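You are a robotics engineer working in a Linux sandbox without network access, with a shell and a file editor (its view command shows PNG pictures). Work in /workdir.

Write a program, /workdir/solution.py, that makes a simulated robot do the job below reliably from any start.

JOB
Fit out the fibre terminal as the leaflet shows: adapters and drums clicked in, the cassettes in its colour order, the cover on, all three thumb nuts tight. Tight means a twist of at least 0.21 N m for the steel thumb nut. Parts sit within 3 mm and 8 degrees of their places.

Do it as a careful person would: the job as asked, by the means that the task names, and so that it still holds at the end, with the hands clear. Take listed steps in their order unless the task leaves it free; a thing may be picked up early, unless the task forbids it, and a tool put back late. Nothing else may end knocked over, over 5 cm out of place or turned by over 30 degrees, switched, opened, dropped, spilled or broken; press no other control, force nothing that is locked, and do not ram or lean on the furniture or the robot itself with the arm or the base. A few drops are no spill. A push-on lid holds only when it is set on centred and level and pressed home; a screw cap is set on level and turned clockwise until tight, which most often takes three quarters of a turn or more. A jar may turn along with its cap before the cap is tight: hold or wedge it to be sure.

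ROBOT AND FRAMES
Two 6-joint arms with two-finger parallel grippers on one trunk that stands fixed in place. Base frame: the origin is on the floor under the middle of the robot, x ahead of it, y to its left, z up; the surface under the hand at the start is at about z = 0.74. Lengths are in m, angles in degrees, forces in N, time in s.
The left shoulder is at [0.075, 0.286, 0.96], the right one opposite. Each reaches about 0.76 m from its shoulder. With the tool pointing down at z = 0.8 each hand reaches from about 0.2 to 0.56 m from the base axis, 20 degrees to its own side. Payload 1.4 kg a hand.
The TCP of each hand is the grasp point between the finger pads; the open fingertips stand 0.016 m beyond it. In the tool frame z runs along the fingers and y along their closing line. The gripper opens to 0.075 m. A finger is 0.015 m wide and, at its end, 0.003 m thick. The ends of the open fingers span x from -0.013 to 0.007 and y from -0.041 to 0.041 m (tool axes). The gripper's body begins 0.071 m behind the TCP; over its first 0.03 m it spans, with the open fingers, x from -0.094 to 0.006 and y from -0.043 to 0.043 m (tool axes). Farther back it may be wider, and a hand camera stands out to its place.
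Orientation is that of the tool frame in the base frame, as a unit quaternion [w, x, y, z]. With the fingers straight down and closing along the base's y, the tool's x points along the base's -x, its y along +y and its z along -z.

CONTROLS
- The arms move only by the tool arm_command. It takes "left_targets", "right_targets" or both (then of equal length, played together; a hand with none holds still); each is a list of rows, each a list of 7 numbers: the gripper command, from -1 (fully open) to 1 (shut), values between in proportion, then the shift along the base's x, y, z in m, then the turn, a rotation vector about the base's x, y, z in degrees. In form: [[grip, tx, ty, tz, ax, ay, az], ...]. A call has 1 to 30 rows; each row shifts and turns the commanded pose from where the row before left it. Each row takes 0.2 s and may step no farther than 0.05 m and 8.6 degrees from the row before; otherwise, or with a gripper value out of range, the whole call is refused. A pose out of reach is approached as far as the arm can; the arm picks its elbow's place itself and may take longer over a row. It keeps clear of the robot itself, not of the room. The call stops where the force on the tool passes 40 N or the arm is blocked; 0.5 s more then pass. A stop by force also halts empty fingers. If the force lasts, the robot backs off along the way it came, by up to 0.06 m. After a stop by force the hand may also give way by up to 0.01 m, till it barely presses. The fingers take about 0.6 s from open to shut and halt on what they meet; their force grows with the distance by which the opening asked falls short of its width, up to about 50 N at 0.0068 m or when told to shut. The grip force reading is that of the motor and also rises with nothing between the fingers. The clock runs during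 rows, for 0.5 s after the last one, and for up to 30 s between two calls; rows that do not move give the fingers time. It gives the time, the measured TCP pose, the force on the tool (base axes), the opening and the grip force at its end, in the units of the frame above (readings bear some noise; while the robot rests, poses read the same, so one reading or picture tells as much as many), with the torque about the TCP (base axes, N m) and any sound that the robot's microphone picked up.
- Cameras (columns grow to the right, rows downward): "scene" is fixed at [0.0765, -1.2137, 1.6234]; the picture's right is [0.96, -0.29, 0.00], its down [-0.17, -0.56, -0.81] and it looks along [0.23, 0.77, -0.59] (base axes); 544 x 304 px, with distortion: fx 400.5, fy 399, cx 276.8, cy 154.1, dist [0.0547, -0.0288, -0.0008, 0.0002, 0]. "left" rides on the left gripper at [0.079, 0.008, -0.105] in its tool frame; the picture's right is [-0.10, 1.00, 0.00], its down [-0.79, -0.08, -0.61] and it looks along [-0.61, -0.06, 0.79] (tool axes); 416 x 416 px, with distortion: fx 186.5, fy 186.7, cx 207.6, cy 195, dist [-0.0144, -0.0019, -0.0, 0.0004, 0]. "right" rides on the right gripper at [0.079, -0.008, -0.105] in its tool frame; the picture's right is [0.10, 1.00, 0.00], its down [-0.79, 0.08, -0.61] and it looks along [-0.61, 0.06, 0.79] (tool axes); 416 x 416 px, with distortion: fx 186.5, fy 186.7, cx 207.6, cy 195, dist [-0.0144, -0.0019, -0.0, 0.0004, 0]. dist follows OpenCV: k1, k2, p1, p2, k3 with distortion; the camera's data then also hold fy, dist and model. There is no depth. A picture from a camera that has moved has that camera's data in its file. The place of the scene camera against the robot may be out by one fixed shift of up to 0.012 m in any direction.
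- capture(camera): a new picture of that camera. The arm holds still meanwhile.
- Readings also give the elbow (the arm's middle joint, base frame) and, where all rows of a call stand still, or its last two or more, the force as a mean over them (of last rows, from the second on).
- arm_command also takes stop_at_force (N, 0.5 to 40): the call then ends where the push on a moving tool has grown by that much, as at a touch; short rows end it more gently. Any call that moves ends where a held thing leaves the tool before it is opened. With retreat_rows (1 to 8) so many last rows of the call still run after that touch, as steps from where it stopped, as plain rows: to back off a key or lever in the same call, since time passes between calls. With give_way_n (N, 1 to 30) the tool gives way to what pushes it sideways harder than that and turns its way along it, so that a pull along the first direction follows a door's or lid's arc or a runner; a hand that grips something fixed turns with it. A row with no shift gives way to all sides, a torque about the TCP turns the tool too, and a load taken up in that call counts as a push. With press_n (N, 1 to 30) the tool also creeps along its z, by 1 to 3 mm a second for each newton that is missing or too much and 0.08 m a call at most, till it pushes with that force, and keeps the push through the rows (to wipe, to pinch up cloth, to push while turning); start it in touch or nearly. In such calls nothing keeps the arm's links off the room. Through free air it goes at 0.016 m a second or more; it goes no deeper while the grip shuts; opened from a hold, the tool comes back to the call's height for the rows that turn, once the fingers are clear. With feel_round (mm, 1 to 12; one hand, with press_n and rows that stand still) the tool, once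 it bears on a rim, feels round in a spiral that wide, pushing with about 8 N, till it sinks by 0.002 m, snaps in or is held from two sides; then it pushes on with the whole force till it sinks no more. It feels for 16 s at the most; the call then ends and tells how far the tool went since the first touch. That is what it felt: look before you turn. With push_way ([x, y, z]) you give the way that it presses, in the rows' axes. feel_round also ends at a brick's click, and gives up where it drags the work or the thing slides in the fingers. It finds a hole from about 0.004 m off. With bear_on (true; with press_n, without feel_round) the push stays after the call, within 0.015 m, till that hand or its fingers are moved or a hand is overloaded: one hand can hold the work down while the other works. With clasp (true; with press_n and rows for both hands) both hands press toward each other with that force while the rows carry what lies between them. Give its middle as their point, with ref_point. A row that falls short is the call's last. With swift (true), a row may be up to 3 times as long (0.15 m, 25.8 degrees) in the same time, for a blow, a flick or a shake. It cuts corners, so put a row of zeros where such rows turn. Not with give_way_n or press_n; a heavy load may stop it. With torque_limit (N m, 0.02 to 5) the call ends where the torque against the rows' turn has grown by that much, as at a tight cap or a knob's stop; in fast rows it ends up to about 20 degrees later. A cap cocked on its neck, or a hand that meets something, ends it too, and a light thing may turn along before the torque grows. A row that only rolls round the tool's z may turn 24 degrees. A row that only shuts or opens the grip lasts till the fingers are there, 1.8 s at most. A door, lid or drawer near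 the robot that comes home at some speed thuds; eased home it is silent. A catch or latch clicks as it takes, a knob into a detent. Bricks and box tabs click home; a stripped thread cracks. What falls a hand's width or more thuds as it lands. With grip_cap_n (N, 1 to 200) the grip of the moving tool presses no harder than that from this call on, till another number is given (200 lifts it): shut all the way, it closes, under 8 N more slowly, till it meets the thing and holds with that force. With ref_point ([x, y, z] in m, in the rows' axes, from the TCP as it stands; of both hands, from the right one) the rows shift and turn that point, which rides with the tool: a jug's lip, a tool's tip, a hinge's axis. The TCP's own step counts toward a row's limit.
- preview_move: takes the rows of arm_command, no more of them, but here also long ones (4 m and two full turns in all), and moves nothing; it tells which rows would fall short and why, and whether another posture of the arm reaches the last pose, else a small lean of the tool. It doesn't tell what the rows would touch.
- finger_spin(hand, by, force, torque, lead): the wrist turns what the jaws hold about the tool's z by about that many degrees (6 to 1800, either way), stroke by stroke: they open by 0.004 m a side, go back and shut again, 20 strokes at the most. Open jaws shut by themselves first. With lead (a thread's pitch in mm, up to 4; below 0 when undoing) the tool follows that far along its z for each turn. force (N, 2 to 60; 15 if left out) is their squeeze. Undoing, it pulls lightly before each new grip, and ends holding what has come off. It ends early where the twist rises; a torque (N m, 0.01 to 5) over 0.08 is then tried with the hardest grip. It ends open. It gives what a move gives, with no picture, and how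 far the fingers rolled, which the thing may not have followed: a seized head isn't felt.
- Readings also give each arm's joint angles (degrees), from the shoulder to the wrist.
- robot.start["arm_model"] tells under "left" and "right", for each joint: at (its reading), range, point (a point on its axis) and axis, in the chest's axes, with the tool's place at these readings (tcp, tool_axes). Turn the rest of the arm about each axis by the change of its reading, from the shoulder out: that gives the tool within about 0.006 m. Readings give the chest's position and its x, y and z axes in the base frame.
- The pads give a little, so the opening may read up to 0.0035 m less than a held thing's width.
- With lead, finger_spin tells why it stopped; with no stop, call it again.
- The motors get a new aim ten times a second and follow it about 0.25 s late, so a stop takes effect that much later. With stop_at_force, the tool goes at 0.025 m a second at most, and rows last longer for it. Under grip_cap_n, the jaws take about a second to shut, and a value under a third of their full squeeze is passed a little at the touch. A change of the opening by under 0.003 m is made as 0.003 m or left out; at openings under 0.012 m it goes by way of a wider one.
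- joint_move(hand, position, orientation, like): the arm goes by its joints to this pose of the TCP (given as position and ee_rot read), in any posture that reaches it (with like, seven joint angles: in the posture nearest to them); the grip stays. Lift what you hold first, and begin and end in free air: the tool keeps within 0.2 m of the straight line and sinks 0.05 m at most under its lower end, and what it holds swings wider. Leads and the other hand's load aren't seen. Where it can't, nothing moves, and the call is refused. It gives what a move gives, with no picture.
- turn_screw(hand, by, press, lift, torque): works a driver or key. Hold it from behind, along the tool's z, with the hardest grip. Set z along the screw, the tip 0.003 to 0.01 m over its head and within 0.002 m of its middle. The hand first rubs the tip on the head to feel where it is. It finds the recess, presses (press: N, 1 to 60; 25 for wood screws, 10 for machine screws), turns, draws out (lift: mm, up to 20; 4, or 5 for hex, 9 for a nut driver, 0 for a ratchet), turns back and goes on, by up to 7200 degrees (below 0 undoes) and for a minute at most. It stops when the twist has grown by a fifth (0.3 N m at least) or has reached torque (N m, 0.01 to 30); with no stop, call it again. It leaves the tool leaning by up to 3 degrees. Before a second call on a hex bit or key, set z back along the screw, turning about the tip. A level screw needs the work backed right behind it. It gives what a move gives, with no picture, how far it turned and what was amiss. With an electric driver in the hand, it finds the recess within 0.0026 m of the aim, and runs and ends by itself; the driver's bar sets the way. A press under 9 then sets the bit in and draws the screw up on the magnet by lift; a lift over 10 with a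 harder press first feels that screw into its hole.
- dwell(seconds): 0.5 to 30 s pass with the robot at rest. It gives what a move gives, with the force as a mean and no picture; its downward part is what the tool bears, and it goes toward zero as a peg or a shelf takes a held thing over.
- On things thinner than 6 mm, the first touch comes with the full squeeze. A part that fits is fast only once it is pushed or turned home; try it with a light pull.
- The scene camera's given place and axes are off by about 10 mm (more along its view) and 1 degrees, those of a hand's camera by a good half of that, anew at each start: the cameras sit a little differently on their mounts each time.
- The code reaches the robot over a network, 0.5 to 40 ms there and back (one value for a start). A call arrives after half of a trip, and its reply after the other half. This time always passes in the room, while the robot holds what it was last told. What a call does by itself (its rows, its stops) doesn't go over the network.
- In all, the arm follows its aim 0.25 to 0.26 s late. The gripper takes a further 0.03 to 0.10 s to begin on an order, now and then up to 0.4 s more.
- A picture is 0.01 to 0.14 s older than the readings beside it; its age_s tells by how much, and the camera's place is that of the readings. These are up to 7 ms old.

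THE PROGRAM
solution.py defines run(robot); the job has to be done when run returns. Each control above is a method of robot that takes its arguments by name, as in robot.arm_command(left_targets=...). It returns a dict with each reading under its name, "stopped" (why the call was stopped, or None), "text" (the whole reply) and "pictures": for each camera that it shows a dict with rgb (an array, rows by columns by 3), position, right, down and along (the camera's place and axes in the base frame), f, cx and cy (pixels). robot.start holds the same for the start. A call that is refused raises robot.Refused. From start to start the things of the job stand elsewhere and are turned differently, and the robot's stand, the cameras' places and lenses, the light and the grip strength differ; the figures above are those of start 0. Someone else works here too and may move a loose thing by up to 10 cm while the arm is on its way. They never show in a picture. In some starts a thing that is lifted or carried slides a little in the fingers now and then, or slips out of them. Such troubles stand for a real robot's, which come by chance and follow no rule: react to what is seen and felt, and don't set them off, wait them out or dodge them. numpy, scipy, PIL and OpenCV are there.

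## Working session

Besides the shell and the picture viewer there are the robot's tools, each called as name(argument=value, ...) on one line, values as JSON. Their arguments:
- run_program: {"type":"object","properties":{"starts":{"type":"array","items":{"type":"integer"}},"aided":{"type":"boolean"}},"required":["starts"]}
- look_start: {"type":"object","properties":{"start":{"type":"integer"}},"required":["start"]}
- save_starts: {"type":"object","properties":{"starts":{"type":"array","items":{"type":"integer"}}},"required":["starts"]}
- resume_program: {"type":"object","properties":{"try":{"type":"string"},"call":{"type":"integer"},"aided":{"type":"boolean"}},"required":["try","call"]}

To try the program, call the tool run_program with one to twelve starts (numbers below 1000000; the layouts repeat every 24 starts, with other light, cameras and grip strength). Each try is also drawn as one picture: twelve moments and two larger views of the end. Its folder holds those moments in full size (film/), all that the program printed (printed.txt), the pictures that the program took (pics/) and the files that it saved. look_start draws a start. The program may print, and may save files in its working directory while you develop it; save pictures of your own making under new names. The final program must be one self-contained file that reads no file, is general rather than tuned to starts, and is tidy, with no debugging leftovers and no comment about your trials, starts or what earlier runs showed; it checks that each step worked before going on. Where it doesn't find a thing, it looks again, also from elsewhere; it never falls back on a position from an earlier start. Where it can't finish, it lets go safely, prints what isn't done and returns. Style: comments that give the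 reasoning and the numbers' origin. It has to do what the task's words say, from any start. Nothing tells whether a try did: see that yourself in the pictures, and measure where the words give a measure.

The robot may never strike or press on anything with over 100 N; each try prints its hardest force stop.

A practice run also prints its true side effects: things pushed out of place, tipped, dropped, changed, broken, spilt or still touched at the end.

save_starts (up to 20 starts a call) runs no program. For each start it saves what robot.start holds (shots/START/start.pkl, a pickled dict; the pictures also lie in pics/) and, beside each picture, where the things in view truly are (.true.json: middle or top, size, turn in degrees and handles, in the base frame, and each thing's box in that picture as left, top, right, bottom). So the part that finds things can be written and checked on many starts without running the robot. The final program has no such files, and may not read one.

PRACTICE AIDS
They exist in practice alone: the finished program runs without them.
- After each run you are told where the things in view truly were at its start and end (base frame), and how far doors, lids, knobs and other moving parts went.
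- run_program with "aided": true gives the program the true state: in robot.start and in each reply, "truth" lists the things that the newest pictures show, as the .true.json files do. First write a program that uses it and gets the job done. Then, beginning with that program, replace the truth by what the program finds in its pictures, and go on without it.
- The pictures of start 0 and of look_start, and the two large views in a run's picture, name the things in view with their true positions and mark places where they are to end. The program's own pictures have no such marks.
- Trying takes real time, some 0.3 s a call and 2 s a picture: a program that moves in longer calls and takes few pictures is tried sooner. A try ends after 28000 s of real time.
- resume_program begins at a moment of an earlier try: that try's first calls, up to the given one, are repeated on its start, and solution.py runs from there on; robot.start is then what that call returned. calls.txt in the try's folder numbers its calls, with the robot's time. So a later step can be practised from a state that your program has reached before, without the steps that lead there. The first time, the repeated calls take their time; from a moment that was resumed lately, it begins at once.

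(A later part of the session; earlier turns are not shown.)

run_program(starts=[216,220,224,235,219,231,241,245,246,250,251,253], aided=true)

```text
start 216: the program ran to its end; ended at 845 s after 531 calls; force stops 0; side effects: none; picture: runs/020_start216/film.png
truly, at the start (base frame, m): terminal housing middle [0.488, -0.126, 0.777], turned -92.0 degrees; splitter cartridge middle [0.274, 0.298, 0.746], turned -131.0 degrees; blue splice cassette middle [0.378, 0.112, 0.744], turned -78.0 degrees; orange splice cassette middle [0.603, 0.083, 0.744], turned -146.0 degrees; green splice cassette middle [0.406, 0.239, 0.744], turned -73.0 degrees; brown splice cassette middle [0.537, 0.223, 0.744], turned -63.0 degrees; desiccant capsule middle [0.259, -0.522, 0.755], turned -138.0 degrees; cable grommet middle [0.296, -0.338, 0.751], turned 178.0 degrees; cable grommet middle [0.354, -0.348, 0.751], turned 82.0 degrees; cable grommet middle [0.271, -0.285, 0.751], turned -99.0 degrees; clear cover middle [0.511, -0.419, 0.768], turned -94.0 degrees; single adapter middle [0.295, 0.033, 0.753], turned -90.0 degrees; twin adapter middle [0.294, 0.134, 0.753], turned -102.0 degrees; twin adapter middle [0.295, 0.078, 0.753], turned -90.0 degrees; twin adapter middle [0.295, -0.008, 0.753], turned -90.0 degrees; twin adapter middle [0.327, -0.141, 0.745], turned -104.0 degrees
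truly, at the end (base frame, m): terminal housing middle [0.491, -0.13, 0.777], turned -96.0 degrees; splitter cartridge middle [0.274, 0.298, 0.746], turned -131.0 degrees; blue splice cassette middle [0.542, -0.08, 0.748], turned -95.0 degrees; orange splice cassette middle [0.542, -0.08, 0.757], turned -95.0 degrees; green splice cassette middle [0.542, -0.079, 0.766], turned -96.0 degrees; brown splice cassette middle [0.542, -0.08, 0.775], turned 84.0 degrees; desiccant capsule middle [0.259, -0.522, 0.755], turned -138.0 degrees; cable grommet middle [0.296, -0.338, 0.751], turned 178.0 degrees; cable grommet middle [0.354, -0.348, 0.751], turned 82.0 degrees; cable grommet middle [0.271, -0.285, 0.751], turned -99.0 degrees; clear cover middle [0.511, -0.419, 0.768], turned -94.0 degrees; single adapter middle [0.295, 0.033, 0.753], turned -90.0 degrees; twin adapter middle [0.294, 0.134, 0.753], turned -102.0 degrees; twin adapter middle [0.295, 0.078, 0.753], turned -90.0 degrees; twin adapter middle [0.295, -0.008, 0.753], turned -90.0 degrees; twin adapter middle [0.327, -0.141, 0.745], turned -104.0 degrees

start 220: the program ran to its end; ended at 1057 s after 707 calls; force stops 0; side effects: none; picture: runs/020_start220/film.png
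truly, at the start (base frame, m): terminal housing middle [0.529, -0.012, 0.777], turned -89.0 degrees; splitter cartridge middle [0.513, 0.28, 0.746], turned -53.0 degrees; blue splice cassette middle [0.372, 0.399, 0.744], turned 12.0 degrees; orange splice cassette middle [0.61, 0.215, 0.744], turned -82.0 degrees; green splice cassette middle [0.502, 0.186, 0.744], turned 178.0 degrees; brown splice cassette middle [0.646, 0.504, 0.744], turned 174.0 degrees; desiccant capsule middle [0.384, -0.309, 0.755], turned 19.0 degrees; cable grommet middle [0.326, -0.153, 0.751], turned -5.0 degrees; cable grommet middle [0.338, -0.195, 0.751], turned 39.0 degrees; cable grommet middle [0.398, -0.432, 0.751], turned -83.0 degrees; clear cover middle [0.586, -0.362, 0.768], turned 85.0 degrees; single adapter middle [0.341, 0.189, 0.753], turned -87.0 degrees; twin adapter middle [0.335, 0.322, 0.749], turned -76.0 degrees; twin adapter middle [0.413, 0.289, 0.745], turned -96.0 degrees; twin adapter middle [0.4, 0.223, 0.745], turned -94.0 degrees; twin adapter middle [0.348, 0.116, 0.753], turned -82.0 degrees
truly, at the end (base frame, m): terminal housing middle [0.518, 0.017, 0.777], turned -69.0 degrees; splitter cartridge middle [0.513, 0.28, 0.746], turned -53.0 degrees; blue splice cassette middle [0.542, 0.085, 0.748], turned -69.0 degrees; orange splice cassette middle [0.542, 0.085, 0.757], turned -68.0 degrees; green splice cassette middle [0.542, 0.085, 0.766], turned 112.0 degrees; brown splice cassette middle [0.542, 0.085, 0.775], turned 112.0 degrees; desiccant capsule middle [0.384, -0.309, 0.755], turned 19.0 degrees; cable grommet middle [0.326, -0.153, 0.751], turned -5.0 degrees; cable grommet middle [0.338, -0.195, 0.751], turned 39.0 degrees; cable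 grommet middle [0.398, -0.432, 0.751], turned -83.0 degrees; clear cover middle [0.586, -0.362, 0.768], turned 85.0 degrees; single adapter middle [0.341, 0.189, 0.753], turned -87.0 degrees; twin adapter middle [0.335, 0.322, 0.749], turned -76.0 degrees; twin adapter middle [0.413, 0.289, 0.745], turned -96.0 degrees; twin adapter middle [0.4, 0.223, 0.745], turned -94.0 degrees; twin adapter middle [0.348, 0.116, 0.753], turned -82.0 degrees

start 224: the program ran to its end; ended at 1022 s after 690 calls; force stops 0; side effects: none; picture: runs/020_start224/film.png
truly, at the start (base frame, m): terminal housing middle [0.505, 0.035, 0.777], turned -90.0 degrees; splitter cartridge middle [0.375, 0.363, 0.746], turned 65.0 degrees; blue splice cassette middle [0.402, 0.516, 0.744], turned 93.0 degrees; orange splice cassette middle [0.572, 0.304, 0.744], turned -36.0 degrees; green splice cassette middle [0.429, 0.24, 0.744], turned 108.0 degrees; brown splice cassette middle [0.643, 0.513, 0.744], turned -161.0 degrees; desiccant capsule middle [0.36, -0.451, 0.755], turned 73.0 degrees; cable grommet middle [0.643, -0.138, 0.751], turned -138.0 degrees; cable grommet middle [0.303, -0.072, 0.751], turned -80.0 degrees; cable grommet middle [0.341, -0.322, 0.751], turned -13.0 degrees; clear cover middle [0.526, -0.331, 0.768], turned 1.0 degrees; single adapter middle [0.345, 0.183, 0.753], turned -90.0 degrees; twin adapter middle [0.345, 0.279, 0.753], turned -90.0 degrees; twin adapter middle [0.345, 0.228, 0.753], turned -90.0 degrees; twin adapter middle [0.345, 0.142, 0.753], turned -90.0 degrees; twin adapter middle [0.352, 0.041, 0.745], turned -83.0 degrees
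truly, at the end (base frame, m): terminal housing middle [0.501, 0.043, 0.777], turned -89.0 degrees; splitter cartridge middle [0.375, 0.363, 0.746], turned 65.0 degrees; blue splice cassette middle [0.547, 0.099, 0.748], turned -89.0 degrees; orange splice cassette middle [0.547, 0.099, 0.757], turned 91.0 degrees; green splice cassette middle [0.547, 0.099, 0.766], turned 91.0 degrees; brown splice cassette middle [0.547, 0.099, 0.775], turned 91.0 degrees; desiccant capsule middle [0.36, -0.451, 0.755], turned 73.0 degrees; cable grommet middle [0.643, -0.138, 0.751], turned -138.0 degrees; cable grommet middle [0.303, -0.072, 0.751], turned -80.0 degrees; cable grommet middle [0.341, -0.322, 0.751], turned -13.0 degrees; clear cover middle [0.526, -0.331, 0.768], turned 1.0 degrees; single adapter middle [0.345, 0.183, 0.753], turned -90.0 degrees; twin adapter middle [0.345, 0.279, 0.753], turned -90.0 degrees; twin adapter middle [0.345, 0.228, 0.753], turned -90.0 degrees; twin adapter middle [0.345, 0.142, 0.753], turned -90.0 degrees; twin adapter middle [0.352, 0.041, 0.745], turned -83.0 degrees

start 235: the program ran to its end; ended at 895 s after 540 calls; force stops 0; side effects: none; picture: runs/020_start235/film.png
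truly, at the start (base frame, m): terminal housing middle [0.525, 0.045, 0.777], turned -89.0 degrees; splitter cartridge middle [0.423, 0.239, 0.746], turned 114.0 degrees; blue splice cassette middle [0.521, 0.457, 0.744], turned 72.0 degrees; orange splice cassette middle [0.615, 0.249, 0.744], turned -98.0 degrees; green splice cassette middle [0.52, 0.274, 0.744], turned -87.0 degrees; brown splice cassette middle [0.765, 0.438, 0.744], turned -168.0 degrees; desiccant capsule middle [0.379, -0.391, 0.755], turned -14.0 degrees; cable grommet middle [0.315, -0.319, 0.751], turned -93.0 degrees; cable grommet middle [0.332, -0.365, 0.751], turned 162.0 degrees; cable grommet middle [0.51, -0.46, 0.751], turned 34.0 degrees; clear cover middle [0.555, -0.26, 0.768], turned -92.0 degrees; single adapter middle [0.345, 0.183, 0.753], turned -90.0 degrees; twin adapter middle [0.335, 0.33, 0.745], turned -76.0 degrees; twin adapter middle [0.345, 0.235, 0.753], turned -92.0 degrees; twin adapter middle [0.345, 0.142, 0.753], turned -90.0 degrees; twin adapter middle [0.343, 0.079, 0.753], turned -93.0 degrees
truly, at the end (base frame, m): terminal housing middle [0.525, 0.045, 0.777], turned -89.0 degrees; splitter cartridge middle [0.423, 0.239, 0.746], turned 114.0 degrees; blue splice cassette middle [0.521, 0.457, 0.744], turned 72.0 degrees; orange splice cassette middle [0.615, 0.249, 0.744], turned -98.0 degrees; green splice cassette middle [0.52, 0.274, 0.744], turned -87.0 degrees; brown splice cassette middle [0.765, 0.438, 0.744], turned -168.0 degrees; desiccant capsule middle [0.379, -0.391, 0.755], turned -14.0 degrees; cable grommet middle [0.315, -0.319, 0.751], turned -93.0 degrees; cable grommet middle [0.332, -0.365, 0.751], turned 162.0 degrees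; cable grommet middle [0.51, -0.46, 0.751], turned 34.0 degrees; clear cover middle [0.555, -0.26, 0.768], turned -92.0 degrees; single adapter middle [0.345, 0.183, 0.753], turned -90.0 degrees; twin adapter middle [0.335, 0.33, 0.745], turned -76.0 degrees; twin adapter middle [0.345, 0.235, 0.753], turned -92.0 degrees; twin adapter middle [0.345, 0.142, 0.753], turned -90.0 degrees; twin adapter middle [0.343, 0.079, 0.753], turned -93.0 degrees

start 219: the program ran to its end; ended at 851 s after 503 calls; force stops 0; side effects: none; picture: runs/020_start219/film.png
truly, at the start (base frame, m): terminal housing middle [0.512, -0.018, 0.777], turned -86.0 degrees; splitter cartridge middle [0.424, 0.214, 0.746], turned 100.0 degrees; blue splice cassette middle [0.704, 0.18, 0.744], turned 94.0 degrees; orange splice cassette middle [0.618, 0.199, 0.744], turned 74.0 degrees; green splice cassette middle [0.518, 0.259, 0.744], turned -89.0 degrees; brown splice cassette middle [0.717, 0.404, 0.744], turned 58.0 degrees; desiccant capsule middle [0.5, -0.503, 0.755], turned -166.0 degrees; cable grommet middle [0.323, -0.388, 0.751], turned 11.0 degrees; cable grommet middle [0.35, -0.502, 0.751], turned -155.0 degrees; cable grommet middle [0.342, -0.34, 0.751], turned -130.0 degrees; clear cover middle [0.498, -0.307, 0.768], turned -89.0 degrees; single adapter middle [0.345, 0.133, 0.753], turned -90.0 degrees; twin adapter middle [0.337, 0.275, 0.749], turned -66.0 degrees; twin adapter middle [0.344, 0.185, 0.753], turned -100.0 degrees; twin adapter middle [0.345, 0.092, 0.753], turned -90.0 degrees; twin adapter middle [0.345, 0.041, 0.753], turned -90.0 degrees
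truly, at the end (base frame, m): terminal housing middle [0.511, -0.014, 0.777], turned -87.0 degrees; splitter cartridge middle [0.562, -0.073, 0.756], turned -87.0 degrees; blue splice cassette middle [0.704, 0.18, 0.744], turned 94.0 degrees; orange splice cassette middle [0.618, 0.199, 0.744], turned 74.0 degrees; green splice cassette middle [0.518, 0.259, 0.744], turned -89.0 degrees; brown splice cassette middle [0.717, 0.404, 0.744], turned 58.0 degrees; desiccant capsule middle [0.503, -0.014, 0.759], turned -104.0 degrees; cable grommet middle [0.323, -0.388, 0.751], turned 11.0 degrees; cable grommet middle [0.35, -0.502, 0.751], turned -155.0 degrees; cable grommet middle [0.342, -0.34, 0.751], turned -130.0 degrees; clear cover middle [0.511, -0.012, 0.802], turned 93.0 degrees; single adapter middle [0.345, 0.133, 0.753], turned -90.0 degrees; twin adapter middle [0.337, 0.275, 0.749], turned -66.0 degrees; twin adapter middle [0.344, 0.185, 0.753], turned -100.0 degrees; twin adapter middle [0.345, 0.092, 0.753], turned -90.0 degrees; twin adapter middle [0.345, 0.041, 0.753], turned -90.0 degrees

start 231: the program ran to its end; ended at 714 s after 433 calls; force stops 0; side effects: none; picture: runs/020_start231/film.png
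truly, at the start (base frame, m): terminal housing middle [0.553, -0.064, 0.777], turned -98.0 degrees; splitter cartridge middle [0.316, 0.261, 0.746], turned -175.0 degrees; blue splice cassette middle [0.582, 0.319, 0.744], turned -109.0 degrees; orange splice cassette middle [0.444, 0.239, 0.744], turned 75.0 degrees; green splice cassette middle [0.566, 0.161, 0.744], turned -96.0 degrees; brown splice cassette middle [0.745, 0.198, 0.744], turned 154.0 degrees; desiccant capsule middle [0.308, -0.406, 0.755], turned -137.0 degrees; cable grommet middle [0.383, -0.137, 0.751], turned 20.0 degrees; cable grommet middle [0.358, -0.42, 0.751], turned 26.0 degrees; cable grommet middle [0.387, -0.507, 0.751], turned -15.0 degrees; clear cover middle [0.553, -0.413, 0.768], turned 82.0 degrees; single adapter middle [0.337, 0.086, 0.753], turned -90.0 degrees; twin adapter middle [0.407, 0.126, 0.745], turned -87.0 degrees; twin adapter middle [0.344, 0.142, 0.753], turned -93.0 degrees; twin adapter middle [0.361, -0.077, 0.745], turned -63.0 degrees; twin adapter middle [0.346, 0.008, 0.753], turned -99.0 degrees
truly, at the end (base frame, m): terminal housing middle [0.525, -0.022, 0.777], turned -5.0 degrees; splitter cartridge middle [0.591, 0.019, 0.756], turned 175.0 degrees; blue splice cassette middle [0.582, 0.319, 0.744], turned -109.0 degrees; orange splice cassette middle [0.444, 0.239, 0.744], turned 75.0 degrees; green splice cassette middle [0.548, 0.177, 0.744], turned -115.0 degrees; brown splice cassette middle [0.745, 0.198, 0.744], turned 154.0 degrees; desiccant capsule middle [0.524, -0.03, 0.759], turned 8.0 degrees; cable grommet middle [0.383, -0.137, 0.751], turned 20.0 degrees; cable grommet middle [0.358, -0.42, 0.751], turned 26.0 degrees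; cable grommet middle [0.387, -0.507, 0.751], turned -15.0 degrees; clear cover middle [0.526, -0.022, 0.802], turned 175.0 degrees; single adapter middle [0.337, 0.086, 0.753], turned -90.0 degrees; twin adapter middle [0.407, 0.126, 0.745], turned -87.0 degrees; twin adapter middle [0.344, 0.142, 0.753], turned -93.0 degrees; twin adapter middle [0.361, -0.077, 0.745], turned -63.0 degrees; twin adapter middle [0.346, 0.008, 0.753], turned -99.0 degrees

start 241: the program ran to its end; ended at 536 s after 345 calls; force stops 0; side effects: none; picture: runs/020_start241/film.png
truly, at the start (base frame, m): terminal housing middle [0.555, -0.015, 0.777], turned -90.0 degrees; splitter cartridge middle [0.432, 0.301, 0.746], turned -176.0 degrees; blue splice cassette middle [0.55, 0.314, 0.744], turned -94.0 degrees; orange splice cassette middle [0.683, 0.215, 0.744], turned -87.0 degrees; green splice cassette middle [0.527, 0.19, 0.744], turned 90.0 degrees; brown splice cassette middle [0.662, 0.385, 0.744], turned -54.0 degrees; desiccant capsule middle [0.374, -0.285, 0.755], turned 34.0 degrees; cable grommet middle [0.447, -0.329, 0.751], turned 121.0 degrees; cable grommet middle [0.402, -0.4, 0.751], turned -132.0 degrees; cable grommet middle [0.425, -0.258, 0.751], turned -126.0 degrees; clear cover middle [0.598, -0.361, 0.768], turned -85.0 degrees; single adapter middle [0.451, 0.18, 0.745], turned -87.0 degrees; twin adapter middle [0.398, 0.237, 0.753], turned -93.0 degrees; twin adapter middle [0.395, 0.178, 0.753], turned -90.0 degrees; twin adapter middle [0.395, 0.092, 0.753], turned -90.0 degrees; twin adapter middle [0.395, 0.041, 0.753], turned -90.0 degrees
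truly, at the end (base frame, m): terminal housing middle [0.556, -0.016, 0.777], turned -89.0 degrees; splitter cartridge middle [0.432, 0.301, 0.746], turned -176.0 degrees; blue splice cassette middle [0.55, 0.314, 0.744], turned -94.0 degrees; orange splice cassette middle [0.683, 0.215, 0.744], turned -87.0 degrees; green splice cassette middle [0.527, 0.19, 0.744], turned 90.0 degrees; brown splice cassette middle [0.662, 0.385, 0.744], turned -54.0 degrees; desiccant capsule middle [0.548, -0.016, 0.759], turned 109.0 degrees; cable grommet middle [0.433, 0.088, 0.751], turned 147.0 degrees; cable grommet middle [0.402, -0.4, 0.751], turned -132.0 degrees; cable grommet middle [0.449, 0.032, 0.784], turned 1.0 degrees; clear cover middle [0.612, -0.436, 0.768], turned -86.0 degrees; single adapter middle [0.527, 0.084, 0.749], turned 121.0 degrees; twin adapter middle [0.398, 0.237, 0.753], turned -93.0 degrees; twin adapter middle [0.473, 0.067, 0.749], turned 172.0 degrees; twin adapter middle [0.369, 0.093, 0.748], turned -99.0 degrees; twin adapter middle [0.398, 0.04, 0.753], turned -89.0 degrees

start 245: the program ran to its end; ended at 680 s after 469 calls; force stops 0; side effects: none; picture: runs/020_start245/film.png
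truly, at the start (base frame, m): terminal housing middle [0.523, -0.073, 0.777], turned -93.0 degrees; splitter cartridge middle [0.442, 0.158, 0.746], turned -119.0 degrees; blue splice cassette middle [0.512, 0.448, 0.744], turned -103.0 degrees; orange splice cassette middle [0.609, 0.201, 0.744], turned -98.0 degrees; green splice cassette middle [0.53, 0.16, 0.744], turned -91.0 degrees; brown splice cassette middle [0.734, 0.305, 0.744], turned -58.0 degrees; desiccant capsule middle [0.37, -0.353, 0.755], turned 146.0 degrees; cable grommet middle [0.482, -0.286, 0.751], turned -4.0 degrees; cable grommet middle [0.318, -0.292, 0.751], turned -12.0 degrees; cable grommet middle [0.363, -0.534, 0.751], turned 72.0 degrees; clear cover middle [0.561, -0.481, 0.768], turned 163.0 degrees; single adapter middle [0.345, 0.083, 0.753], turned -90.0 degrees; twin adapter middle [0.346, 0.186, 0.753], turned -93.0 degrees; twin adapter middle [0.345, 0.128, 0.753], turned -90.0 degrees; twin adapter middle [0.345, 0.042, 0.753], turned -90.0 degrees; twin adapter middle [0.341, -0.117, 0.745], turned -118.0 degrees
truly, at the end (base frame, m): terminal housing middle [0.524, -0.071, 0.777], turned -93.0 degrees; splitter cartridge middle [0.466, -0.147, 0.775], turned 155.0 degrees; blue splice cassette middle [0.512, 0.448, 0.744], turned -103.0 degrees; orange splice cassette middle [0.62, 0.212, 0.744], turned -90.0 degrees; green splice cassette middle [0.527, 0.161, 0.744], turned -90.0 degrees; brown splice cassette middle [0.734, 0.305, 0.744], turned -58.0 degrees; desiccant capsule middle [0.503, -0.032, 0.759], turned -49.0 degrees; cable grommet middle [0.396, -0.16, 0.754], turned 1.0 degrees; cable grommet middle [0.416, -0.079, 0.784], turned 167.0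 degrees; cable grommet middle [0.363, -0.534, 0.751], turned 72.0 degrees; clear cover middle [0.502, 0.02, 0.815], turned -138.0 degrees; single adapter middle [0.474, 0.009, 0.767], turned -93.0 degrees; twin adapter middle [0.346, 0.186, 0.753], turned -93.0 degrees; twin adapter middle [0.345, 0.128, 0.753], turned -90.0 degrees; twin adapter middle [0.465, -0.136, 0.764], turned -93.0 degrees; twin adapter middle [0.469, -0.061, 0.764], turned -94.0 degrees

start 246: the program ran to its end; ended at 612 s after 402 calls; force stops 0; side effects: none; picture: runs/020_start246/film.png
truly, at the start (base frame, m): terminal housing middle [0.575, 0.018, 0.777], turned -91.0 degrees; splitter cartridge middle [0.489, 0.228, 0.746], turned -82.0 degrees; blue splice cassette middle [0.388, 0.362, 0.744], turned 75.0 degrees; orange splice cassette middle [0.639, 0.221, 0.744], turned -154.0 degrees; green splice cassette middle [0.753, 0.394, 0.744], turned 103.0 degrees; brown splice cassette middle [0.632, 0.358, 0.744], turned 68.0 degrees; desiccant capsule middle [0.448, -0.344, 0.755], turned 82.0 degrees; cable grommet middle [0.357, -0.077, 0.751], turned -102.0 degrees; cable grommet middle [0.411, -0.185, 0.751], turned 25.0 degrees; cable grommet middle [0.355, -0.316, 0.751], turned -94.0 degrees; clear cover middle [0.605, -0.34, 0.768], turned -96.0 degrees; single adapter middle [0.395, 0.133, 0.753], turned -90.0 degrees; twin adapter middle [0.399, 0.263, 0.752], turned -87.0 degrees; twin adapter middle [0.403, 0.192, 0.753], turned -90.0 degrees; twin adapter middle [0.395, 0.092, 0.753], turned -90.0 degrees; twin adapter middle [0.426, -0.034, 0.745], turned -80.0 degrees
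truly, at the end (base frame, m): terminal housing middle [0.575, 0.018, 0.777], turned -91.0 degrees; splitter cartridge middle [0.489, 0.228, 0.746], turned -82.0 degrees; blue splice cassette middle [0.573, 0.093, 0.761], turned -17.0 degrees; orange splice cassette middle [0.639, 0.221, 0.744], turned -154.0 degrees; green splice cassette middle [0.753, 0.394, 0.744], turned 103.0 degrees; brown splice cassette middle [0.632, 0.358, 0.744], turned 68.0 degrees; desiccant capsule middle [0.561, 0.017, 0.761], turned 105.0 degrees; cable grommet middle [0.5, 0.076, 0.758], turned 63.0 degrees; cable grommet middle [0.62, -0.023, 0.764], turned -171.0 degrees; cable grommet middle [0.355, -0.316, 0.751], turned -94.0 degrees; clear cover middle [0.605, -0.34, 0.768], turned -96.0 degrees; single adapter middle [0.491, 0.099, 0.752], turned -80.0 degrees; twin adapter middle [0.399, 0.263, 0.752], turned -87.0 degrees; twin adapter middle [0.403, 0.192, 0.753], turned -90.0 degrees; twin adapter middle [0.553, -0.017, 0.749], turned -16.0 degrees; twin adapter middle [0.601, 0.026, 0.749], turned 104.0 degrees

start 250: the program ran to its end; ended at 654 s after 430 calls; force stops 0; side effects: none; picture: runs/020_start250/film.png
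truly, at the start (base frame, m): terminal housing middle [0.561, 0.003, 0.777], turned -85.0 degrees; splitter cartridge middle [0.416, 0.382, 0.746], turned -117.0 degrees; blue splice cassette middle [0.526, 0.429, 0.744], turned 105.0 degrees; orange splice cassette middle [0.641, 0.261, 0.744], turned -82.0 degrees; green splice cassette middle [0.527, 0.297, 0.744], turned 4.0 degrees; brown splice cassette middle [0.672, 0.464, 0.744], turned 49.0 degrees; desiccant capsule middle [0.368, 0.0, 0.755], turned -63.0 degrees; cable grommet middle [0.446, -0.362, 0.751], turned 148.0 degrees; cable grommet middle [0.382, -0.335, 0.751], turned -77.0 degrees; cable grommet middle [0.378, -0.174, 0.751], turned -124.0 degrees; clear cover middle [0.714, -0.321, 0.768], turned 178.0 degrees; single adapter middle [0.395, 0.183, 0.753], turned -90.0 degrees; twin adapter middle [0.396, 0.293, 0.753], turned -95.0 degrees; twin adapter middle [0.395, 0.228, 0.753], turned -90.0 degrees; twin adapter middle [0.395, 0.141, 0.753], turned -89.0 degrees; twin adapter middle [0.395, 0.057, 0.752], turned -92.0 degrees
truly, at the end (base frame, m): terminal housing middle [0.561, 0.003, 0.777], turned -85.0 degrees; splitter cartridge middle [0.521, 0.052, 0.773], turned 166.0 degrees; blue splice cassette middle [0.522, -0.02, 0.769], turned 139.0 degrees; orange splice cassette middle [0.641, 0.261, 0.744], turned -82.0 degrees; green splice cassette middle [0.511, 0.027, 0.788], turned -19.0 degrees; brown splice cassette middle [0.672, 0.464, 0.744], turned 49.0 degrees; desiccant capsule middle [0.535, -0.113, 0.759], turned 178.0 degrees; cable grommet middle [0.458, -0.005, 0.763], turned -85.0 degrees; cable grommet middle [0.382, -0.335, 0.751], turned -77.0 degrees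; clear cover middle [0.714, -0.321, 0.768], turned 178.0 degrees; twin adapter middle [0.396, 0.293, 0.753], turned -95.0 degrees; twin adapter middle [0.395, 0.228, 0.753], turned -90.0 degrees; twin adapter middle [0.395, 0.141, 0.753], turned -89.0 degrees; twin adapter middle [0.477, -0.046, 0.76], turned -150.0 degrees; slack drum middle [0.446, 0.204, 0.751], turned 74.0 degrees; slack drum middle [0.548, 0.064, 0.757], turned 114.0 degrees

start 251: the program ran to its end; ended at 599 s after 404 calls; force stops 0; side effects: none; picture: runs/020_start251/film.png
truly, at the start (base frame, m): terminal housing middle [0.591, -0.058, 0.777], turned -81.0 degrees; splitter cartridge middle [0.381, 0.298, 0.746], turned -5.0 degrees; blue splice cassette middle [0.573, 0.296, 0.744], turned -99.0 degrees; orange splice cassette middle [0.769, 0.252, 0.744], turned 1.0 degrees; green splice cassette middle [0.556, 0.159, 0.744], turned -91.0 degrees; brown splice cassette middle [0.752, 0.37, 0.744], turned -105.0 degrees; desiccant capsule middle [0.414, -0.39, 0.755], turned -172.0 degrees; cable grommet middle [0.411, -0.234, 0.751], turned -165.0 degrees; cable grommet middle [0.443, -0.48, 0.751], turned 48.0 degrees; cable grommet middle [0.447, -0.341, 0.751], turned 155.0 degrees; clear cover middle [0.599, -0.392, 0.768], turned -90.0 degrees; single adapter middle [0.391, 0.14, 0.753], turned -88.0 degrees; twin adapter middle [0.388, 0.213, 0.752], turned -82.0 degrees; twin adapter middle [0.477, 0.128, 0.745], turned -65.0 degrees; twin adapter middle [0.395, 0.042, 0.753], turned -90.0 degrees; twin adapter middle [0.4, -0.02, 0.753], turned -80.0 degrees
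truly, at the end (base frame, m): terminal housing middle [0.587, -0.057, 0.777], turned -80.0 degrees; splitter cartridge middle [0.381, 0.298, 0.746], turned -5.0 degrees; blue splice cassette middle [0.573, 0.296, 0.744], turned -99.0 degrees; orange splice cassette middle [0.769, 0.252, 0.744], turned 1.0 degrees; green splice cassette middle [0.556, 0.159, 0.744], turned -91.0 degrees; brown splice cassette middle [0.752, 0.37, 0.744], turned -105.0 degrees; desiccant capsule middle [0.598, -0.09, 0.755], turned -165.0 degrees; cable grommet middle [0.508, -0.081, 0.755], turned 149.0 degrees; cable grommet middle [0.443, -0.48, 0.751], turned 48.0 degrees; cable grommet middle [0.502, 0.034, 0.751], turned -168.0 degrees; clear cover middle [0.599, -0.392, 0.768], turned -90.0 degrees; single adapter middle [0.519, 0.007, 0.765], turned -79.0 degrees; twin adapter middle [0.388, 0.213, 0.752], turned -82.0 degrees; twin adapter middle [0.477, 0.128, 0.745], turned -65.0 degrees; twin adapter middle [0.482, 0.009, 0.763], turned -80.0 degrees; twin adapter middle [0.525, -0.024, 0.765], turned -80.0 degrees

start 253: the program ran to its end; ended at 564 s after 367 calls; force stops 0; side effects: none; picture: runs/020_start253/film.png
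truly, at the start (base frame, m): terminal housing middle [0.623, 0.038, 0.777], turned -104.0 degrees; splitter cartridge middle [0.56, 0.291, 0.746], turned 48.0 degrees; blue splice cassette middle [0.618, 0.472, 0.744], turned -96.0 degrees; orange splice cassette middle [0.704, 0.266, 0.744], turned -105.0 degrees; green splice cassette middle [0.488, 0.521, 0.744], turned -156.0 degrees; brown splice cassette middle [0.767, 0.453, 0.744], turned 36.0 degrees; desiccant capsule middle [0.602, -0.166, 0.755], turned -42.0 degrees; cable grommet middle [0.395, 0.068, 0.751], turned 165.0 degrees; cable grommet middle [0.455, -0.107, 0.751], turned -33.0 degrees; cable grommet middle [0.453, -0.447, 0.751], turned 62.0 degrees; clear cover middle [0.725, -0.347, 0.768], turned 169.0 degrees; single adapter middle [0.445, 0.183, 0.753], turned -90.0 degrees; twin adapter middle [0.445, 0.279, 0.753], turned -90.0 degrees; twin adapter middle [0.445, 0.228, 0.753], turned -90.0 degrees; twin adapter middle [0.445, 0.142, 0.753], turned -90.0 degrees; twin adapter middle [0.445, 0.091, 0.753], turned -90.0 degrees
truly, at the end (base frame, m): terminal housing middle [0.623, 0.038, 0.777], turned -104.0 degrees; orange splice cassette middle [0.704, 0.266, 0.744], turned -105.0 degrees; green splice cassette middle [0.488, 0.521, 0.744], turned -156.0 degrees; brown splice cassette middle [0.767, 0.453, 0.744], turned 36.0 degrees; desiccant capsule middle [0.497, -0.156, 0.751], turned 12.0 degrees; cable grommet middle [0.415, -0.014, 0.751], turned 154.0 degrees; cable grommet middle [0.565, 0.059, 0.765], turned -15.0 degrees; cable grommet middle [0.453, -0.447, 0.751], turned 62.0 degrees; clear cover middle [0.725, -0.347, 0.768], turned 169.0 degrees; single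 adapter middle [0.693, 0.076, 0.749], turned 12.0 degrees; twin adapter middle [0.445, 0.279, 0.753], turned -90.0 degrees; twin adapter middle [0.445, 0.228, 0.753], turned -90.0 degrees; twin adapter middle [0.647, 0.117, 0.749], turned -146.0 degrees; twin adapter middle [0.533, 0.07, 0.761], turned -114.0 degrees; slack drum middle [0.52, -0.007, 0.76], turned -103.0 degrees; slack drum middle [0.561, 0.093, 0.774], turned -71.0 degrees
```

```bash
cd /workdir/dev; W=110 ./sm 020_start216 020_start220 020_start224 020_start235 020_start219 020_start231 | cut -c1-110
```

```text
== 020_start216
[124s c90 p27] PLAN fit blue cassette right 22 1.81 2.66
[208s c129 p34] INSPECT blue cassette [0.3 0.1 -0.5 0.3 0.2 0.3] 0.85
[208s c129 p34] PLAN stage orange cassette left 35 [595 97 35 0 0] -> [418 100 23 0 0] 13.36
[246s c157 p39] PLAN fit orange cassette right 22 1.61 4.42
[294s c195 p46] INSPECT orange cassette [0.2 0.4 -0.3 0.4 0.4 0.2] 0.84
[294s c195 p46] PLAN stage green cassette left 8 [397 254 -72 0 0] -> [393 125 -90 0 0] 6.88
[329s c221 p51] PLAN fit green cassette right 22 1.71 4.51
[377s c257 p58] INSPECT green cassette [-0.4 0.3 -0. 0.4 0.1 0.1] 0.82
[377s c257 p58] PLAN stage brown cassette left 8 [526 233 -62 0 0] -> [443 125 45 0 0] 6.94
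[415s c283 p63] PLAN fit brown cassette right 28 2.02 4.17
[464s c321 p70] INSPECT brown cassette [0.2 0.2 -0.4 -0. 0.3 0.] 0.78
[464s c321 p70] PLAN fit stack nut right 16 0.8 6.0
[813s c499 p98] TEST stack nut True
[845s c531 p100] INSPECT stack nut [0.1 -0.1 -0. 2.7 2.2 -0.] 0.79
== 020_start220
[123s c89 p27] PLAN place [524 -8 -90 0 0] -> [508 12 -70 0 0] 217.85 all 7000
[123s c89 p27] PLAN stage green cassette left 8 [494 191 -3 0 0] -> [466 525 45 0 0] 0.93
[186s c115 p32] PLAN slide left 16 4 4
[209s c134 p35] PLAN fit blue cassette left 16 0.86 1.49
[253s c171 p42] INSPECT blue cassette [0.3 0.5 0.3 -0.1 -0. 0.] 0.75
[253s c171 p42] PLAN stage drum left 8 [559 384 0 0 0] -> [466 400 0 0 0] 1.16
[283s c198 p47] PLAN stage orange cassette left 42 [601 221 -83 0 0] -> [341 450 -45 0 0] 17.19
[316s c225 p52] PLAN fit orange cassette left 16 1.41 3.22
[341s c243 p56] cannot 23.75 -2.52
[341s c243 p56] TROUBLE the orange cassette cannot be fitted as it is held
[355s c253 p58] PLAN fit orange cassette left 16 1.82 3.55
[381s c270 p62] cannot 18.86 -2.69
[381s c270 p62] TROUBLE the orange cassette cannot be fitted as it is held
[395s c280 p64] PLAN fit orange cassette left 22 2.35 4.0
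[424s c299 p68] cannot 37.77 -2.65
[424s c299 p68] TROUBLE the orange cassette cannot be fitted as it is held
[438s c309 p70] PLAN fit orange cassette left 16 2.97 3.64
[466s c327 p74] cannot 19.24 -2.68
[466s c327 p74] TROUBLE the orange cassette cannot be fitted as it is held
[480s c337 p76] PLAN fit orange cassette left 22 3.43 3.73
[506s c354 p80] cannot 39.75 -2.68
[506s c354 p80] TROUBLE the orange cassette cannot be fitted as it is held
[522s c365 p82] PLAN fit orange cassette left 16 2.99 4.52
[547s c383 p86] cannot 20.78 -2.65
[547s c383 p86] TROUBLE the orange cassette cannot be fitted as it is held
[560s c394 p88] PLAN fit orange cassette left 22 2.72 4.83
[602s c430 p95] INSPECT orange cassette [0.5 0.5 0.2 0.4 -0.4 0.4] 0.77
[602s c430 p95] PLAN fit green cassette left 16 0.93 3.23
[648s c466 p102] INSPECT green cassette [-0.2 -0.1 0.1 0.4 -0.1 -0.5] 0.74
[648s c466 p102] PLAN fit brown cassette left 35 4.55 4.69
[694s c506 p109] INSPECT brown cassette [0.2 -0.4 -0.1 0. -0.2 -0.] 0.78
[694s c506 p109] PLAN fit stack nut left 16 0.81 4.54
[1026s c675 p136] TEST stack nut True
[1057s c707 p138] INSPECT stack nut [-0.1 -0.1 0.2 1.8 -1.9 0.] 0.69
== 020_start224
[123s c88 p27] PLAN fit blue cassette left 16 1.29 3.06
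[204s c128 p35] INSPECT blue cassette [-0.2 0.4 -0.2 0.2 -0.2 0.5] 0.78
[204s c128 p35] PLAN fit orange cassette left 22 1.71 4.66
[231s c149 p39] cannot 17.75 -2.71
[231s c149 p39] TROUBLE the orange cassette cannot be fitted as it is held
[243s c160 p41] PLAN fit orange cassette left 22 2.1 4.77
[266s c179 p45] cannot 17.41 -2.78
[266s c179 p45] TROUBLE the orange cassette cannot be fitted as it is held
[282s c190 p47] PLAN fit orange cassette left 28 3.26 4.87
[311s c209 p51] cannot 26.19 -2.68
[311s c209 p51] TROUBLE the orange cassette cannot be fitted as it is held
[321s c219 p53] PLAN fit orange cassette left 16 2.6 6.2
[344s c236 p57] cannot 6.83 -2.81
[344s c236 p57] TROUBLE the orange cassette cannot be fitted as it is held
[360s c247 p59] PLAN fit orange cassette left 28 2.82 4.65
[386s c264 p63] cannot 26.52 -2.82
[386s c264 p63] TROUBLE the orange cassette cannot be fitted as it is held
[397s c274 p65] PLAN fit orange cassette left 16 3.1 6.2
[420s c291 p69] cannot 7.29 -2.83
[420s c291 p69] TROUBLE the orange cassette cannot be fitted as it is held
[434s c301 p71] PLAN fit orange cassette left 28 4.11 4.78
[485s c343 p79] INSPECT orange cassette [0.4 0.3 0.1 0.1 -0.2 -0.7] 0.78
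[485s c343 p79] PLAN fit green cassette left 16 1.32 4.42
[513s c360 p83] cannot 11.77 -2.67
[513s c360 p83] TROUBLE the green cassette cannot be fitted as it is held
[525s c370 p85] PLAN fit green cassette left 16 0.97 4.98
[566s c406 p92] INSPECT green cassette [0.2 0.3 0.4 0.3 0.2 0.1] 0.75
[566s c406 p92] PLAN fit brown cassette left 35 2.72 4.91
[591s c423 p95] TROUBLE the left arm: stopped in row 5 (left hand): the held thing left the tool; the commande
[591s c423 p95] TROUBLE the brown cassette has left the fingers
[595s c428 p96] PLAN fit brown cassette left 28 4.09 4.67
[642s c469 p103] INSPECT brown cassette [0.3 -0.3 0.1 0.1 -0.2 0.1] 0.69
[642s c469 p103] PLAN stage thumb nut right 8 [518 -153 0 0 0] -> [313 -150 30 0 0] 6.29
[676s c497 p108] PLAN fit stack nut left 16 0.81 4.96
[991s c659 p133] TEST stack nut True
[1022s c690 p135] INSPECT stack nut [0. -0. 0. -0.7 -1.7 -0.] 0.7
== 020_start235
[188s c125 p39] TROUBLE the blue cassette is not to be seen
[264s c165 p51] TROUBLE the blue cassette is not to be seen
[325s c202 p63] TROUBLE the blue cassette is not to be seen
[388s c240 p75] TROUBLE the blue cassette is not to be seen
[451s c277 p87] TROUBLE the blue cassette is not to be seen
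[526s c316 p99] TROUBLE the blue cassette is not to be seen
[592s c354 p111] TROUBLE the blue cassette is not to be seen
[650s c391 p123] TROUBLE the blue cassette is not to be seen
[706s c428 p135] TROUBLE the blue cassette is not to be seen
[775s c466 p147] TROUBLE the blue cassette is not to be seen
[835s c503 p159] TROUBLE the blue cassette is not to be seen
[895s c540 p171] TROUBLE the blue cassette is not to be seen
== 020_start219
[127s c89 p27] PLAN stage splitter left 8 [415 214 -81 0 0] -> [413 175 68 0 0] 13.16
[196s c114 p32] PLAN fit splitter right 28 3.1 6.86
[254s c157 p39] INSPECT splitter [-0.2 -0.2 -0.4 0.6 -0.8 -0.1] 0.88
[254s c157 p39] PLAN fit capsule right 16 0.84 0.81
[310s c203 p47] INSPECT capsule [0. -0. 0. 0.9 0.1 -0.] 0.71
[310s c203 p47] PLAN fit cover right 16 3.85 3.17
[374s c247 p55] INSPECT cover [0.1 0.8 0.8 -0.1 -0.1 -0.2] 0.69
[374s c247 p55] PLAN fit left cover nut left 8 0.03 2.84
[685s c372 p75] TEST left cover nut True
[717s c404 p77] INSPECT left cover nut [0.3 -0.2 3.7 0.9 1.6 -0.] 0.79
[745s c422 p79] TEST left cover nut True
[776s c453 p81] INSPECT left cover nut [0.4 -0.1 3.6 0.8 2.5 -0.] 0.71
[820s c473 p84] TEST left cover nut True
[851s c503 p86] INSPECT left cover nut [0.4 -0.2 3.5 1.1 2. 0.] 0.69
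== 020_start231
[122s c89 p27] PLAN place [543 -74 -99 0 0] -> [527 -34 -9 0 0] 337.9 all 7000
[122s c89 p27] PLAN slide left 28 10 10
[176s c107 p30] PLAN stage splitter left 8 [306 262 4 0 0] -> [313 425 112 0 0] 7.5
[209s c131 p35] PLAN fit splitter left 35 3.54 3.63
[252s c165 p42] INSPECT splitter [0.1 -0. -0.1 0.2 -0.3 -0.1] 0.9
[252s c165 p42] PLAN fit capsule right 22 2.28 1.45
[300s c205 p49] INSPECT capsule [-0.1 0.1 1. 0.3 -1.3 -0.] 0.81
[300s c205 p49] PLAN fit cover right 22 4.46 2.74
[353s c247 p56] INSPECT cover [-0. -0.2 0.4 0.4 0. 0.1] 0.76
[353s c247 p56] PLAN fit left cover nut right 8 0.0 2.41
[633s c365 p74] TEST left cover nut True
[662s c396 p76] INSPECT left cover nut [0. -0.2 -0.5 -0.4 1.1 -0.] 0.83
[671s c403 p78] TROUBLE the thumb nut is not where it was
```

```bash
cd /workdir/dev; for r in 216 220 224 219 231; do echo == $r; ./lg 020_start$r 0 2000 "twist|HEARD" | awk '{printf "%s:%s/%s ", $5,$6,$8} END {print ""}' | cut -c1-420; ./lg 020_start$r 0 2000 "height" | awk '{printf "%s ", $5} END {print ""}';  ./lg 020_start$r 0 2000 "turn stopped|turn 200|stroke|pulled" | cut -c1-50,100-150; done
```

```text
== 216
0:0.38/0.03 200:0.33/0.13 200:0.33/0.07 400:0.09/0.3 400:-0.03/0.27 0:0.22/0.02 600:-0.77/0.26 600:-1.48/0.35 800:-3.71/0.34 800:-6.23/0.32 1000:-9.86/0.26 1000:-14.3/0.18 1300:-20.23/0.21 1300:-25.11/0.4 1600:-31.22/0.52 1600:-37.0/0.55 0:-36.65/0.08 
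5.98 5.33 5.05 4.87 4.46 4.17 3.84 3.41 3.05 2.75 2.31 2.07 1.75 1.43 1.15 0.78 0.4 0.1 0.08 0.09 -0.01 -0.03 0.14 
[483s c337 p73] stroke [172.5 60] 120.0 16
[507s c354 p76] pulled [0 0.1 5.7 -0.3 1.6 0.4] [1
[511s c357 p76] stroke [180 60] 120.0 16
[812s c498 p98] turn stopped the right arm: stoppeamount asked; the commanded pose is now the measure
[812s c498 p98] turn 200 26.3 -0.06 [0 0 0 0]
== 220
0:-0.31/-0.07 200:-0.99/0.0 200:-1.46/0.14 400:-2.38/0.15 400:-3.13/0.16 0:-2.95/-0.06 600:-4.34/0.3 600:-5.27/0.33 800:-7.01/0.4 800:-8.64/0.53 1000:-11.41/0.43 1000:-14.03/0.49 1300:-17.88/0.57 1300:-21.34/0.65 1600:-26.07/0.69 1600:-30.84/0.71 0:-30.41/0.09 
5.83 5.45 4.9 4.34 4.21 3.76 3.43 3.16 2.85 2.48 2.2 1.86 1.52 1.14 0.84 0.48 0.16 -0.08 0.0 -0.04 0.3 0.14 
[712s c524 p112] stroke [120 -30] 45.0 16
[733s c541 p115] pulled [0.4 0 5.6 -0.1 0 0] [-3.1
[736s c544 p115] stroke [105 -22.5] 45.0 16
[1025s c674 p136] turn stopped the left arm: stoppamount asked; the commanded pose is now the measure
[1025s c674 p136] turn 200 26.6 -0.03 [0 0 0 0]
== 224
0:-0.2/-0.02 200:-0.38/0.11 200:-0.45/0.17 400:-0.66/0.26 400:-0.77/0.25 0:-0.51/0.02 600:-1.72/0.28 600:-2.79/0.47 800:-5.1/0.3 800:-8.1/0.22 1000:-12.61/0.11 1000:-16.24/0.25 1300:-21.04/0.4 1300:-25.55/0.42 1600:-31.29/0.68 1600:-36.53/0.73 0:-36.03/0.12 
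6.27 5.11 4.89 4.43 4.11 3.82 3.31 2.94 2.67 2.28 1.91 1.73 1.23 0.87 0.44 0.08 -0.03 -0.08 0.11 0.09 
[698s c516 p111] stroke [135 -7.5] 60.0 16
[720s c534 p114] pulled [1.2 -0.1 4.8 -0.3 0.4 -0.
[724s c537 p114] stroke [135 0] 60.0 16
[971s c647 p132] turn stopped the left arm: stoppeount asked; the commanded pose is now the measured 
[990s c658 p133] turn stopped the left arm: stoppemount asked; the commanded pose is now the measured
[990s c658 p133] turn 200 25.9 -0.07 [0 0 0 0]
== 219
0:0.05/0.05 200:-0.07/0.14 200:-0.07/0.14 400:-0.35/0.29 400:-0.51/0.26 0:-0.22/0.08 600:-1.23/0.36 600:-1.91/0.42 800:-3.71/0.45 800:-4.99/0.52 1000:-7.2/0.57 1000:-9.1/0.6 1300:-12.79/0.6 1300:-17.09/0.5 1600:-24.54/0.32 1600:-32.23/0.31 0:-31.93/0.09 0:-0.04/-0.02 200:-0.29/0.06 200:-0.6/0.13 400:-1.34/0.2 400:-1.94/0.21 0:-1.69/-0.03 600:-3.16/0.28 600:-4.21/0.26 800:-6.04/0.37 800:-7.37/0.52 1000:-9.22/0.57 1000
4.89 4.27 3.18 2.26 1.67 1.06 0.42 -0.13 -0.83 -1.42 -1.77 -1.7 -1.81 0.29 1.15 -1.79 1.0 0.7 -1.84 -1.75 0.41 0.43 
[398s c265 p58] stroke [165 -45] 60.0 8
[421s c283 p61] pulled [1.5 -1.3 6.5 -0.3 0.4 0.6]
[426s c286 p61] stroke [165 -45] 60.0 8
[684s c371 p75] turn stopped the left arm: stoppedunt asked; the commanded pose is now the measured o
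[684s c371 p75] turn 200 26.4 0.01 [0 0 0 0]
[717s c404 p77] stroke [165 -45] 60.0 8
[729s c411 p78] turn stopped the left arm: stoppedunt asked; the commanded pose is now the measured o
[744s c421 p79] turn stopped the left arm: stoppedunt asked; the commanded pose is now the measured o
[744s c421 p79] turn 200 26.4 -0.03 [0 0 0 0]
[776s c453 p81] stroke [165 -45] 60.0 8
[819s c472 p84] turn stopped the left arm: stoppedunt asked; the commanded pose is now the measured o
[819s c472 p84] turn 200 26.4 0.0 [0 0 0 0]
== 231
0:-0.04/-0.01 200:-0.45/0.03 200:-0.69/0.04 400:-1.94/0.1 400:-2.86/0.21 0:-2.67/0.03 600:-4.31/0.22 600:-5.59/0.29 800:-7.78/0.39 800:-9.74/0.38 1000:-12.43/0.44 1000:-14.85/0.47 1300:-18.69/0.58 1300:-21.96/0.64 1600:-28.06/0.52 1600:-34.95/0.41 0:-34.66/0.1 
2.95 4.52 3.96 3.19 2.22 1.73 1.98 1.49 0.91 0.2 1.49 -0.53 
[372s c264 p59] stroke [150 -60] 45.0 8
[396s c283 p62] pulled [1 -0.4 4.6 0 -0.5 -0.6] [-
[401s c286 p62] stroke [150 -60] 45.0 8
[612s c353 p73] turn stopped the right arm: stoppe tool; the commanded pose is now the measured one 1
[632s c364 p74] turn stopped the right arm: stoppeamount asked; the commanded pose is now the measure
[632s c364 p74] turn 200 26.6 0.04 [0 0 0 0]
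```

```bash
cd /workdir/dev; grep -E "stock (blue|green cass)|fit_arms|table" ../runs/020_start235/log.txt | head -12 | cut -c1-200;  python rv.py 020_start235 16 17 18 19 20 21 22 23 24 25 26 27 k=1 crop=900 n=4 raw=1
```

```text
[6s c4 p0] fit_arms 1 [517.6  39.3] [-88.6   0.   -0.    0.5   1.3   1.2  -0.3   0.    0.   -0.    0.    0.    0.    0.    0.    0.    0.    0.    0. ] rms [0.]
[13s c7 p1] fit_arms 2 [517.5  39.3] [-89.    0.    0.3   0.    1.7   1.3   0.3  -0.1   0.   -0.    0.    0.    0.    0.    0.    0.    0.    0.    0. ] rms [0.3 0.3]
[16s c10 p2] fit_arms 3 [517.4  39. ] [-89.2   0.    0.3  -0.    1.6   1.4   0.5  -0.1   0.1  -0.    0.    0.    0.    0.    0.    0.    0.    0.    0. ] rms [0.4 0.2 0.2]
[20s c13 p3] fit_arms 4 [517.6  38.8] [-89.3   0.    0.3  -0.1   1.7   1.4   0.5  -0.1   0.1  -0.    0.    0.    0.    0.    0.    0.    0.    0.    0. ] rms [0.4 0.2 0.2 0.2]
[23s c16 p4] fit_arms 5 [517.5  38.6] [-89.4   0.    0.4  -0.1   1.7   1.5   0.6  -0.1   0.1  -0.    0.    0.    0.    0.    0.    0.    0.    0.    0. ] rms [0.4 0.2 0.2 0.2 0.4]
[28s c19 p5] fit_arms 6 [517.   38.6] [-89.5   0.    0.3  -0.1   1.8   1.6   0.7  -0.1  -0.1  -0.    0.    0.    0.    0.    0.    0.    0.    0.    0. ] rms [0.6 0.3 0.3 0.2 0.3 0.7]
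[32s c22 p6] fit_arms 7 [517.4  39.2] [-89.5   0.    0.3  -0.1   1.8   1.5   0.7  -0.1  -0.   -0.1   0.    0.    0.    0.    0.    0.    0.    0.    0. ] rms [0.6 0.3 0.3 0.2 0.4 0.7 0.7]
[46s c29 p8] fit_arms 9 [517.2  38.9] [-89.6  -0.1   0.3  -0.1   1.7   1.5   0.8  -0.    0.   -0.1   0.2  -0.1   0.9   2.    1.5  -0.8   0.    0.   -0. ] rms [0.6 0.4 0.3 0.2 0.4 0.8 0.6 0.5 0. ]
[53s c32 p9] fit_arms 10 [515.7  36.2] [-89.9  -0.4   0.3  -0.1   1.7   1.5   0.7  -0.    0.   -0.1   0.1  -0.4   1.4   2.2   1.9  -0.6  -0.2  -0.4  -0.1] rms [0.6 0.4 0.3 0.2 0.4 0.8 0.6 0.5 0.3 0.3]
[56s c35 p10] fit_arms 11 [517.6  39.4] [-89.4  -0.    0.3  -0.1   1.7   1.5   0.7  -0.1   0.   -0.1   0.    0.1   0.7   2.1   1.7  -1.2  -0.3  -0.3  -0.1] rms [0.6 0.3 0.3 0.2 0.4 0.9 0.6 0.5 0.6 0.4
[61s c38 p11] fit_arms 12 [517.8  39.6] [-89.4   0.    0.3  -0.1   1.7   1.5   0.7  -0.1   0.   -0.1   0.1   0.    0.8   2.1   1.8  -1.2  -0.3  -0.3  -0.1] rms [0.6 0.3 0.3 0.2 0.4 0.9 0.6 0.5 0.5 0.5
[65s c41 p12] fit_arms 13 [517.8  39.6] [-89.4   0.    0.3  -0.1   1.7   1.5   0.7  -0.1   0.   -0.1   0.1   0.1   0.6   2.2   1.7  -1.2  -0.3  -0.3  -0.1] rms [0.6 0.3 0.3 0.2 0.4 0.9 0.6 0.5 0.6 0.5
```

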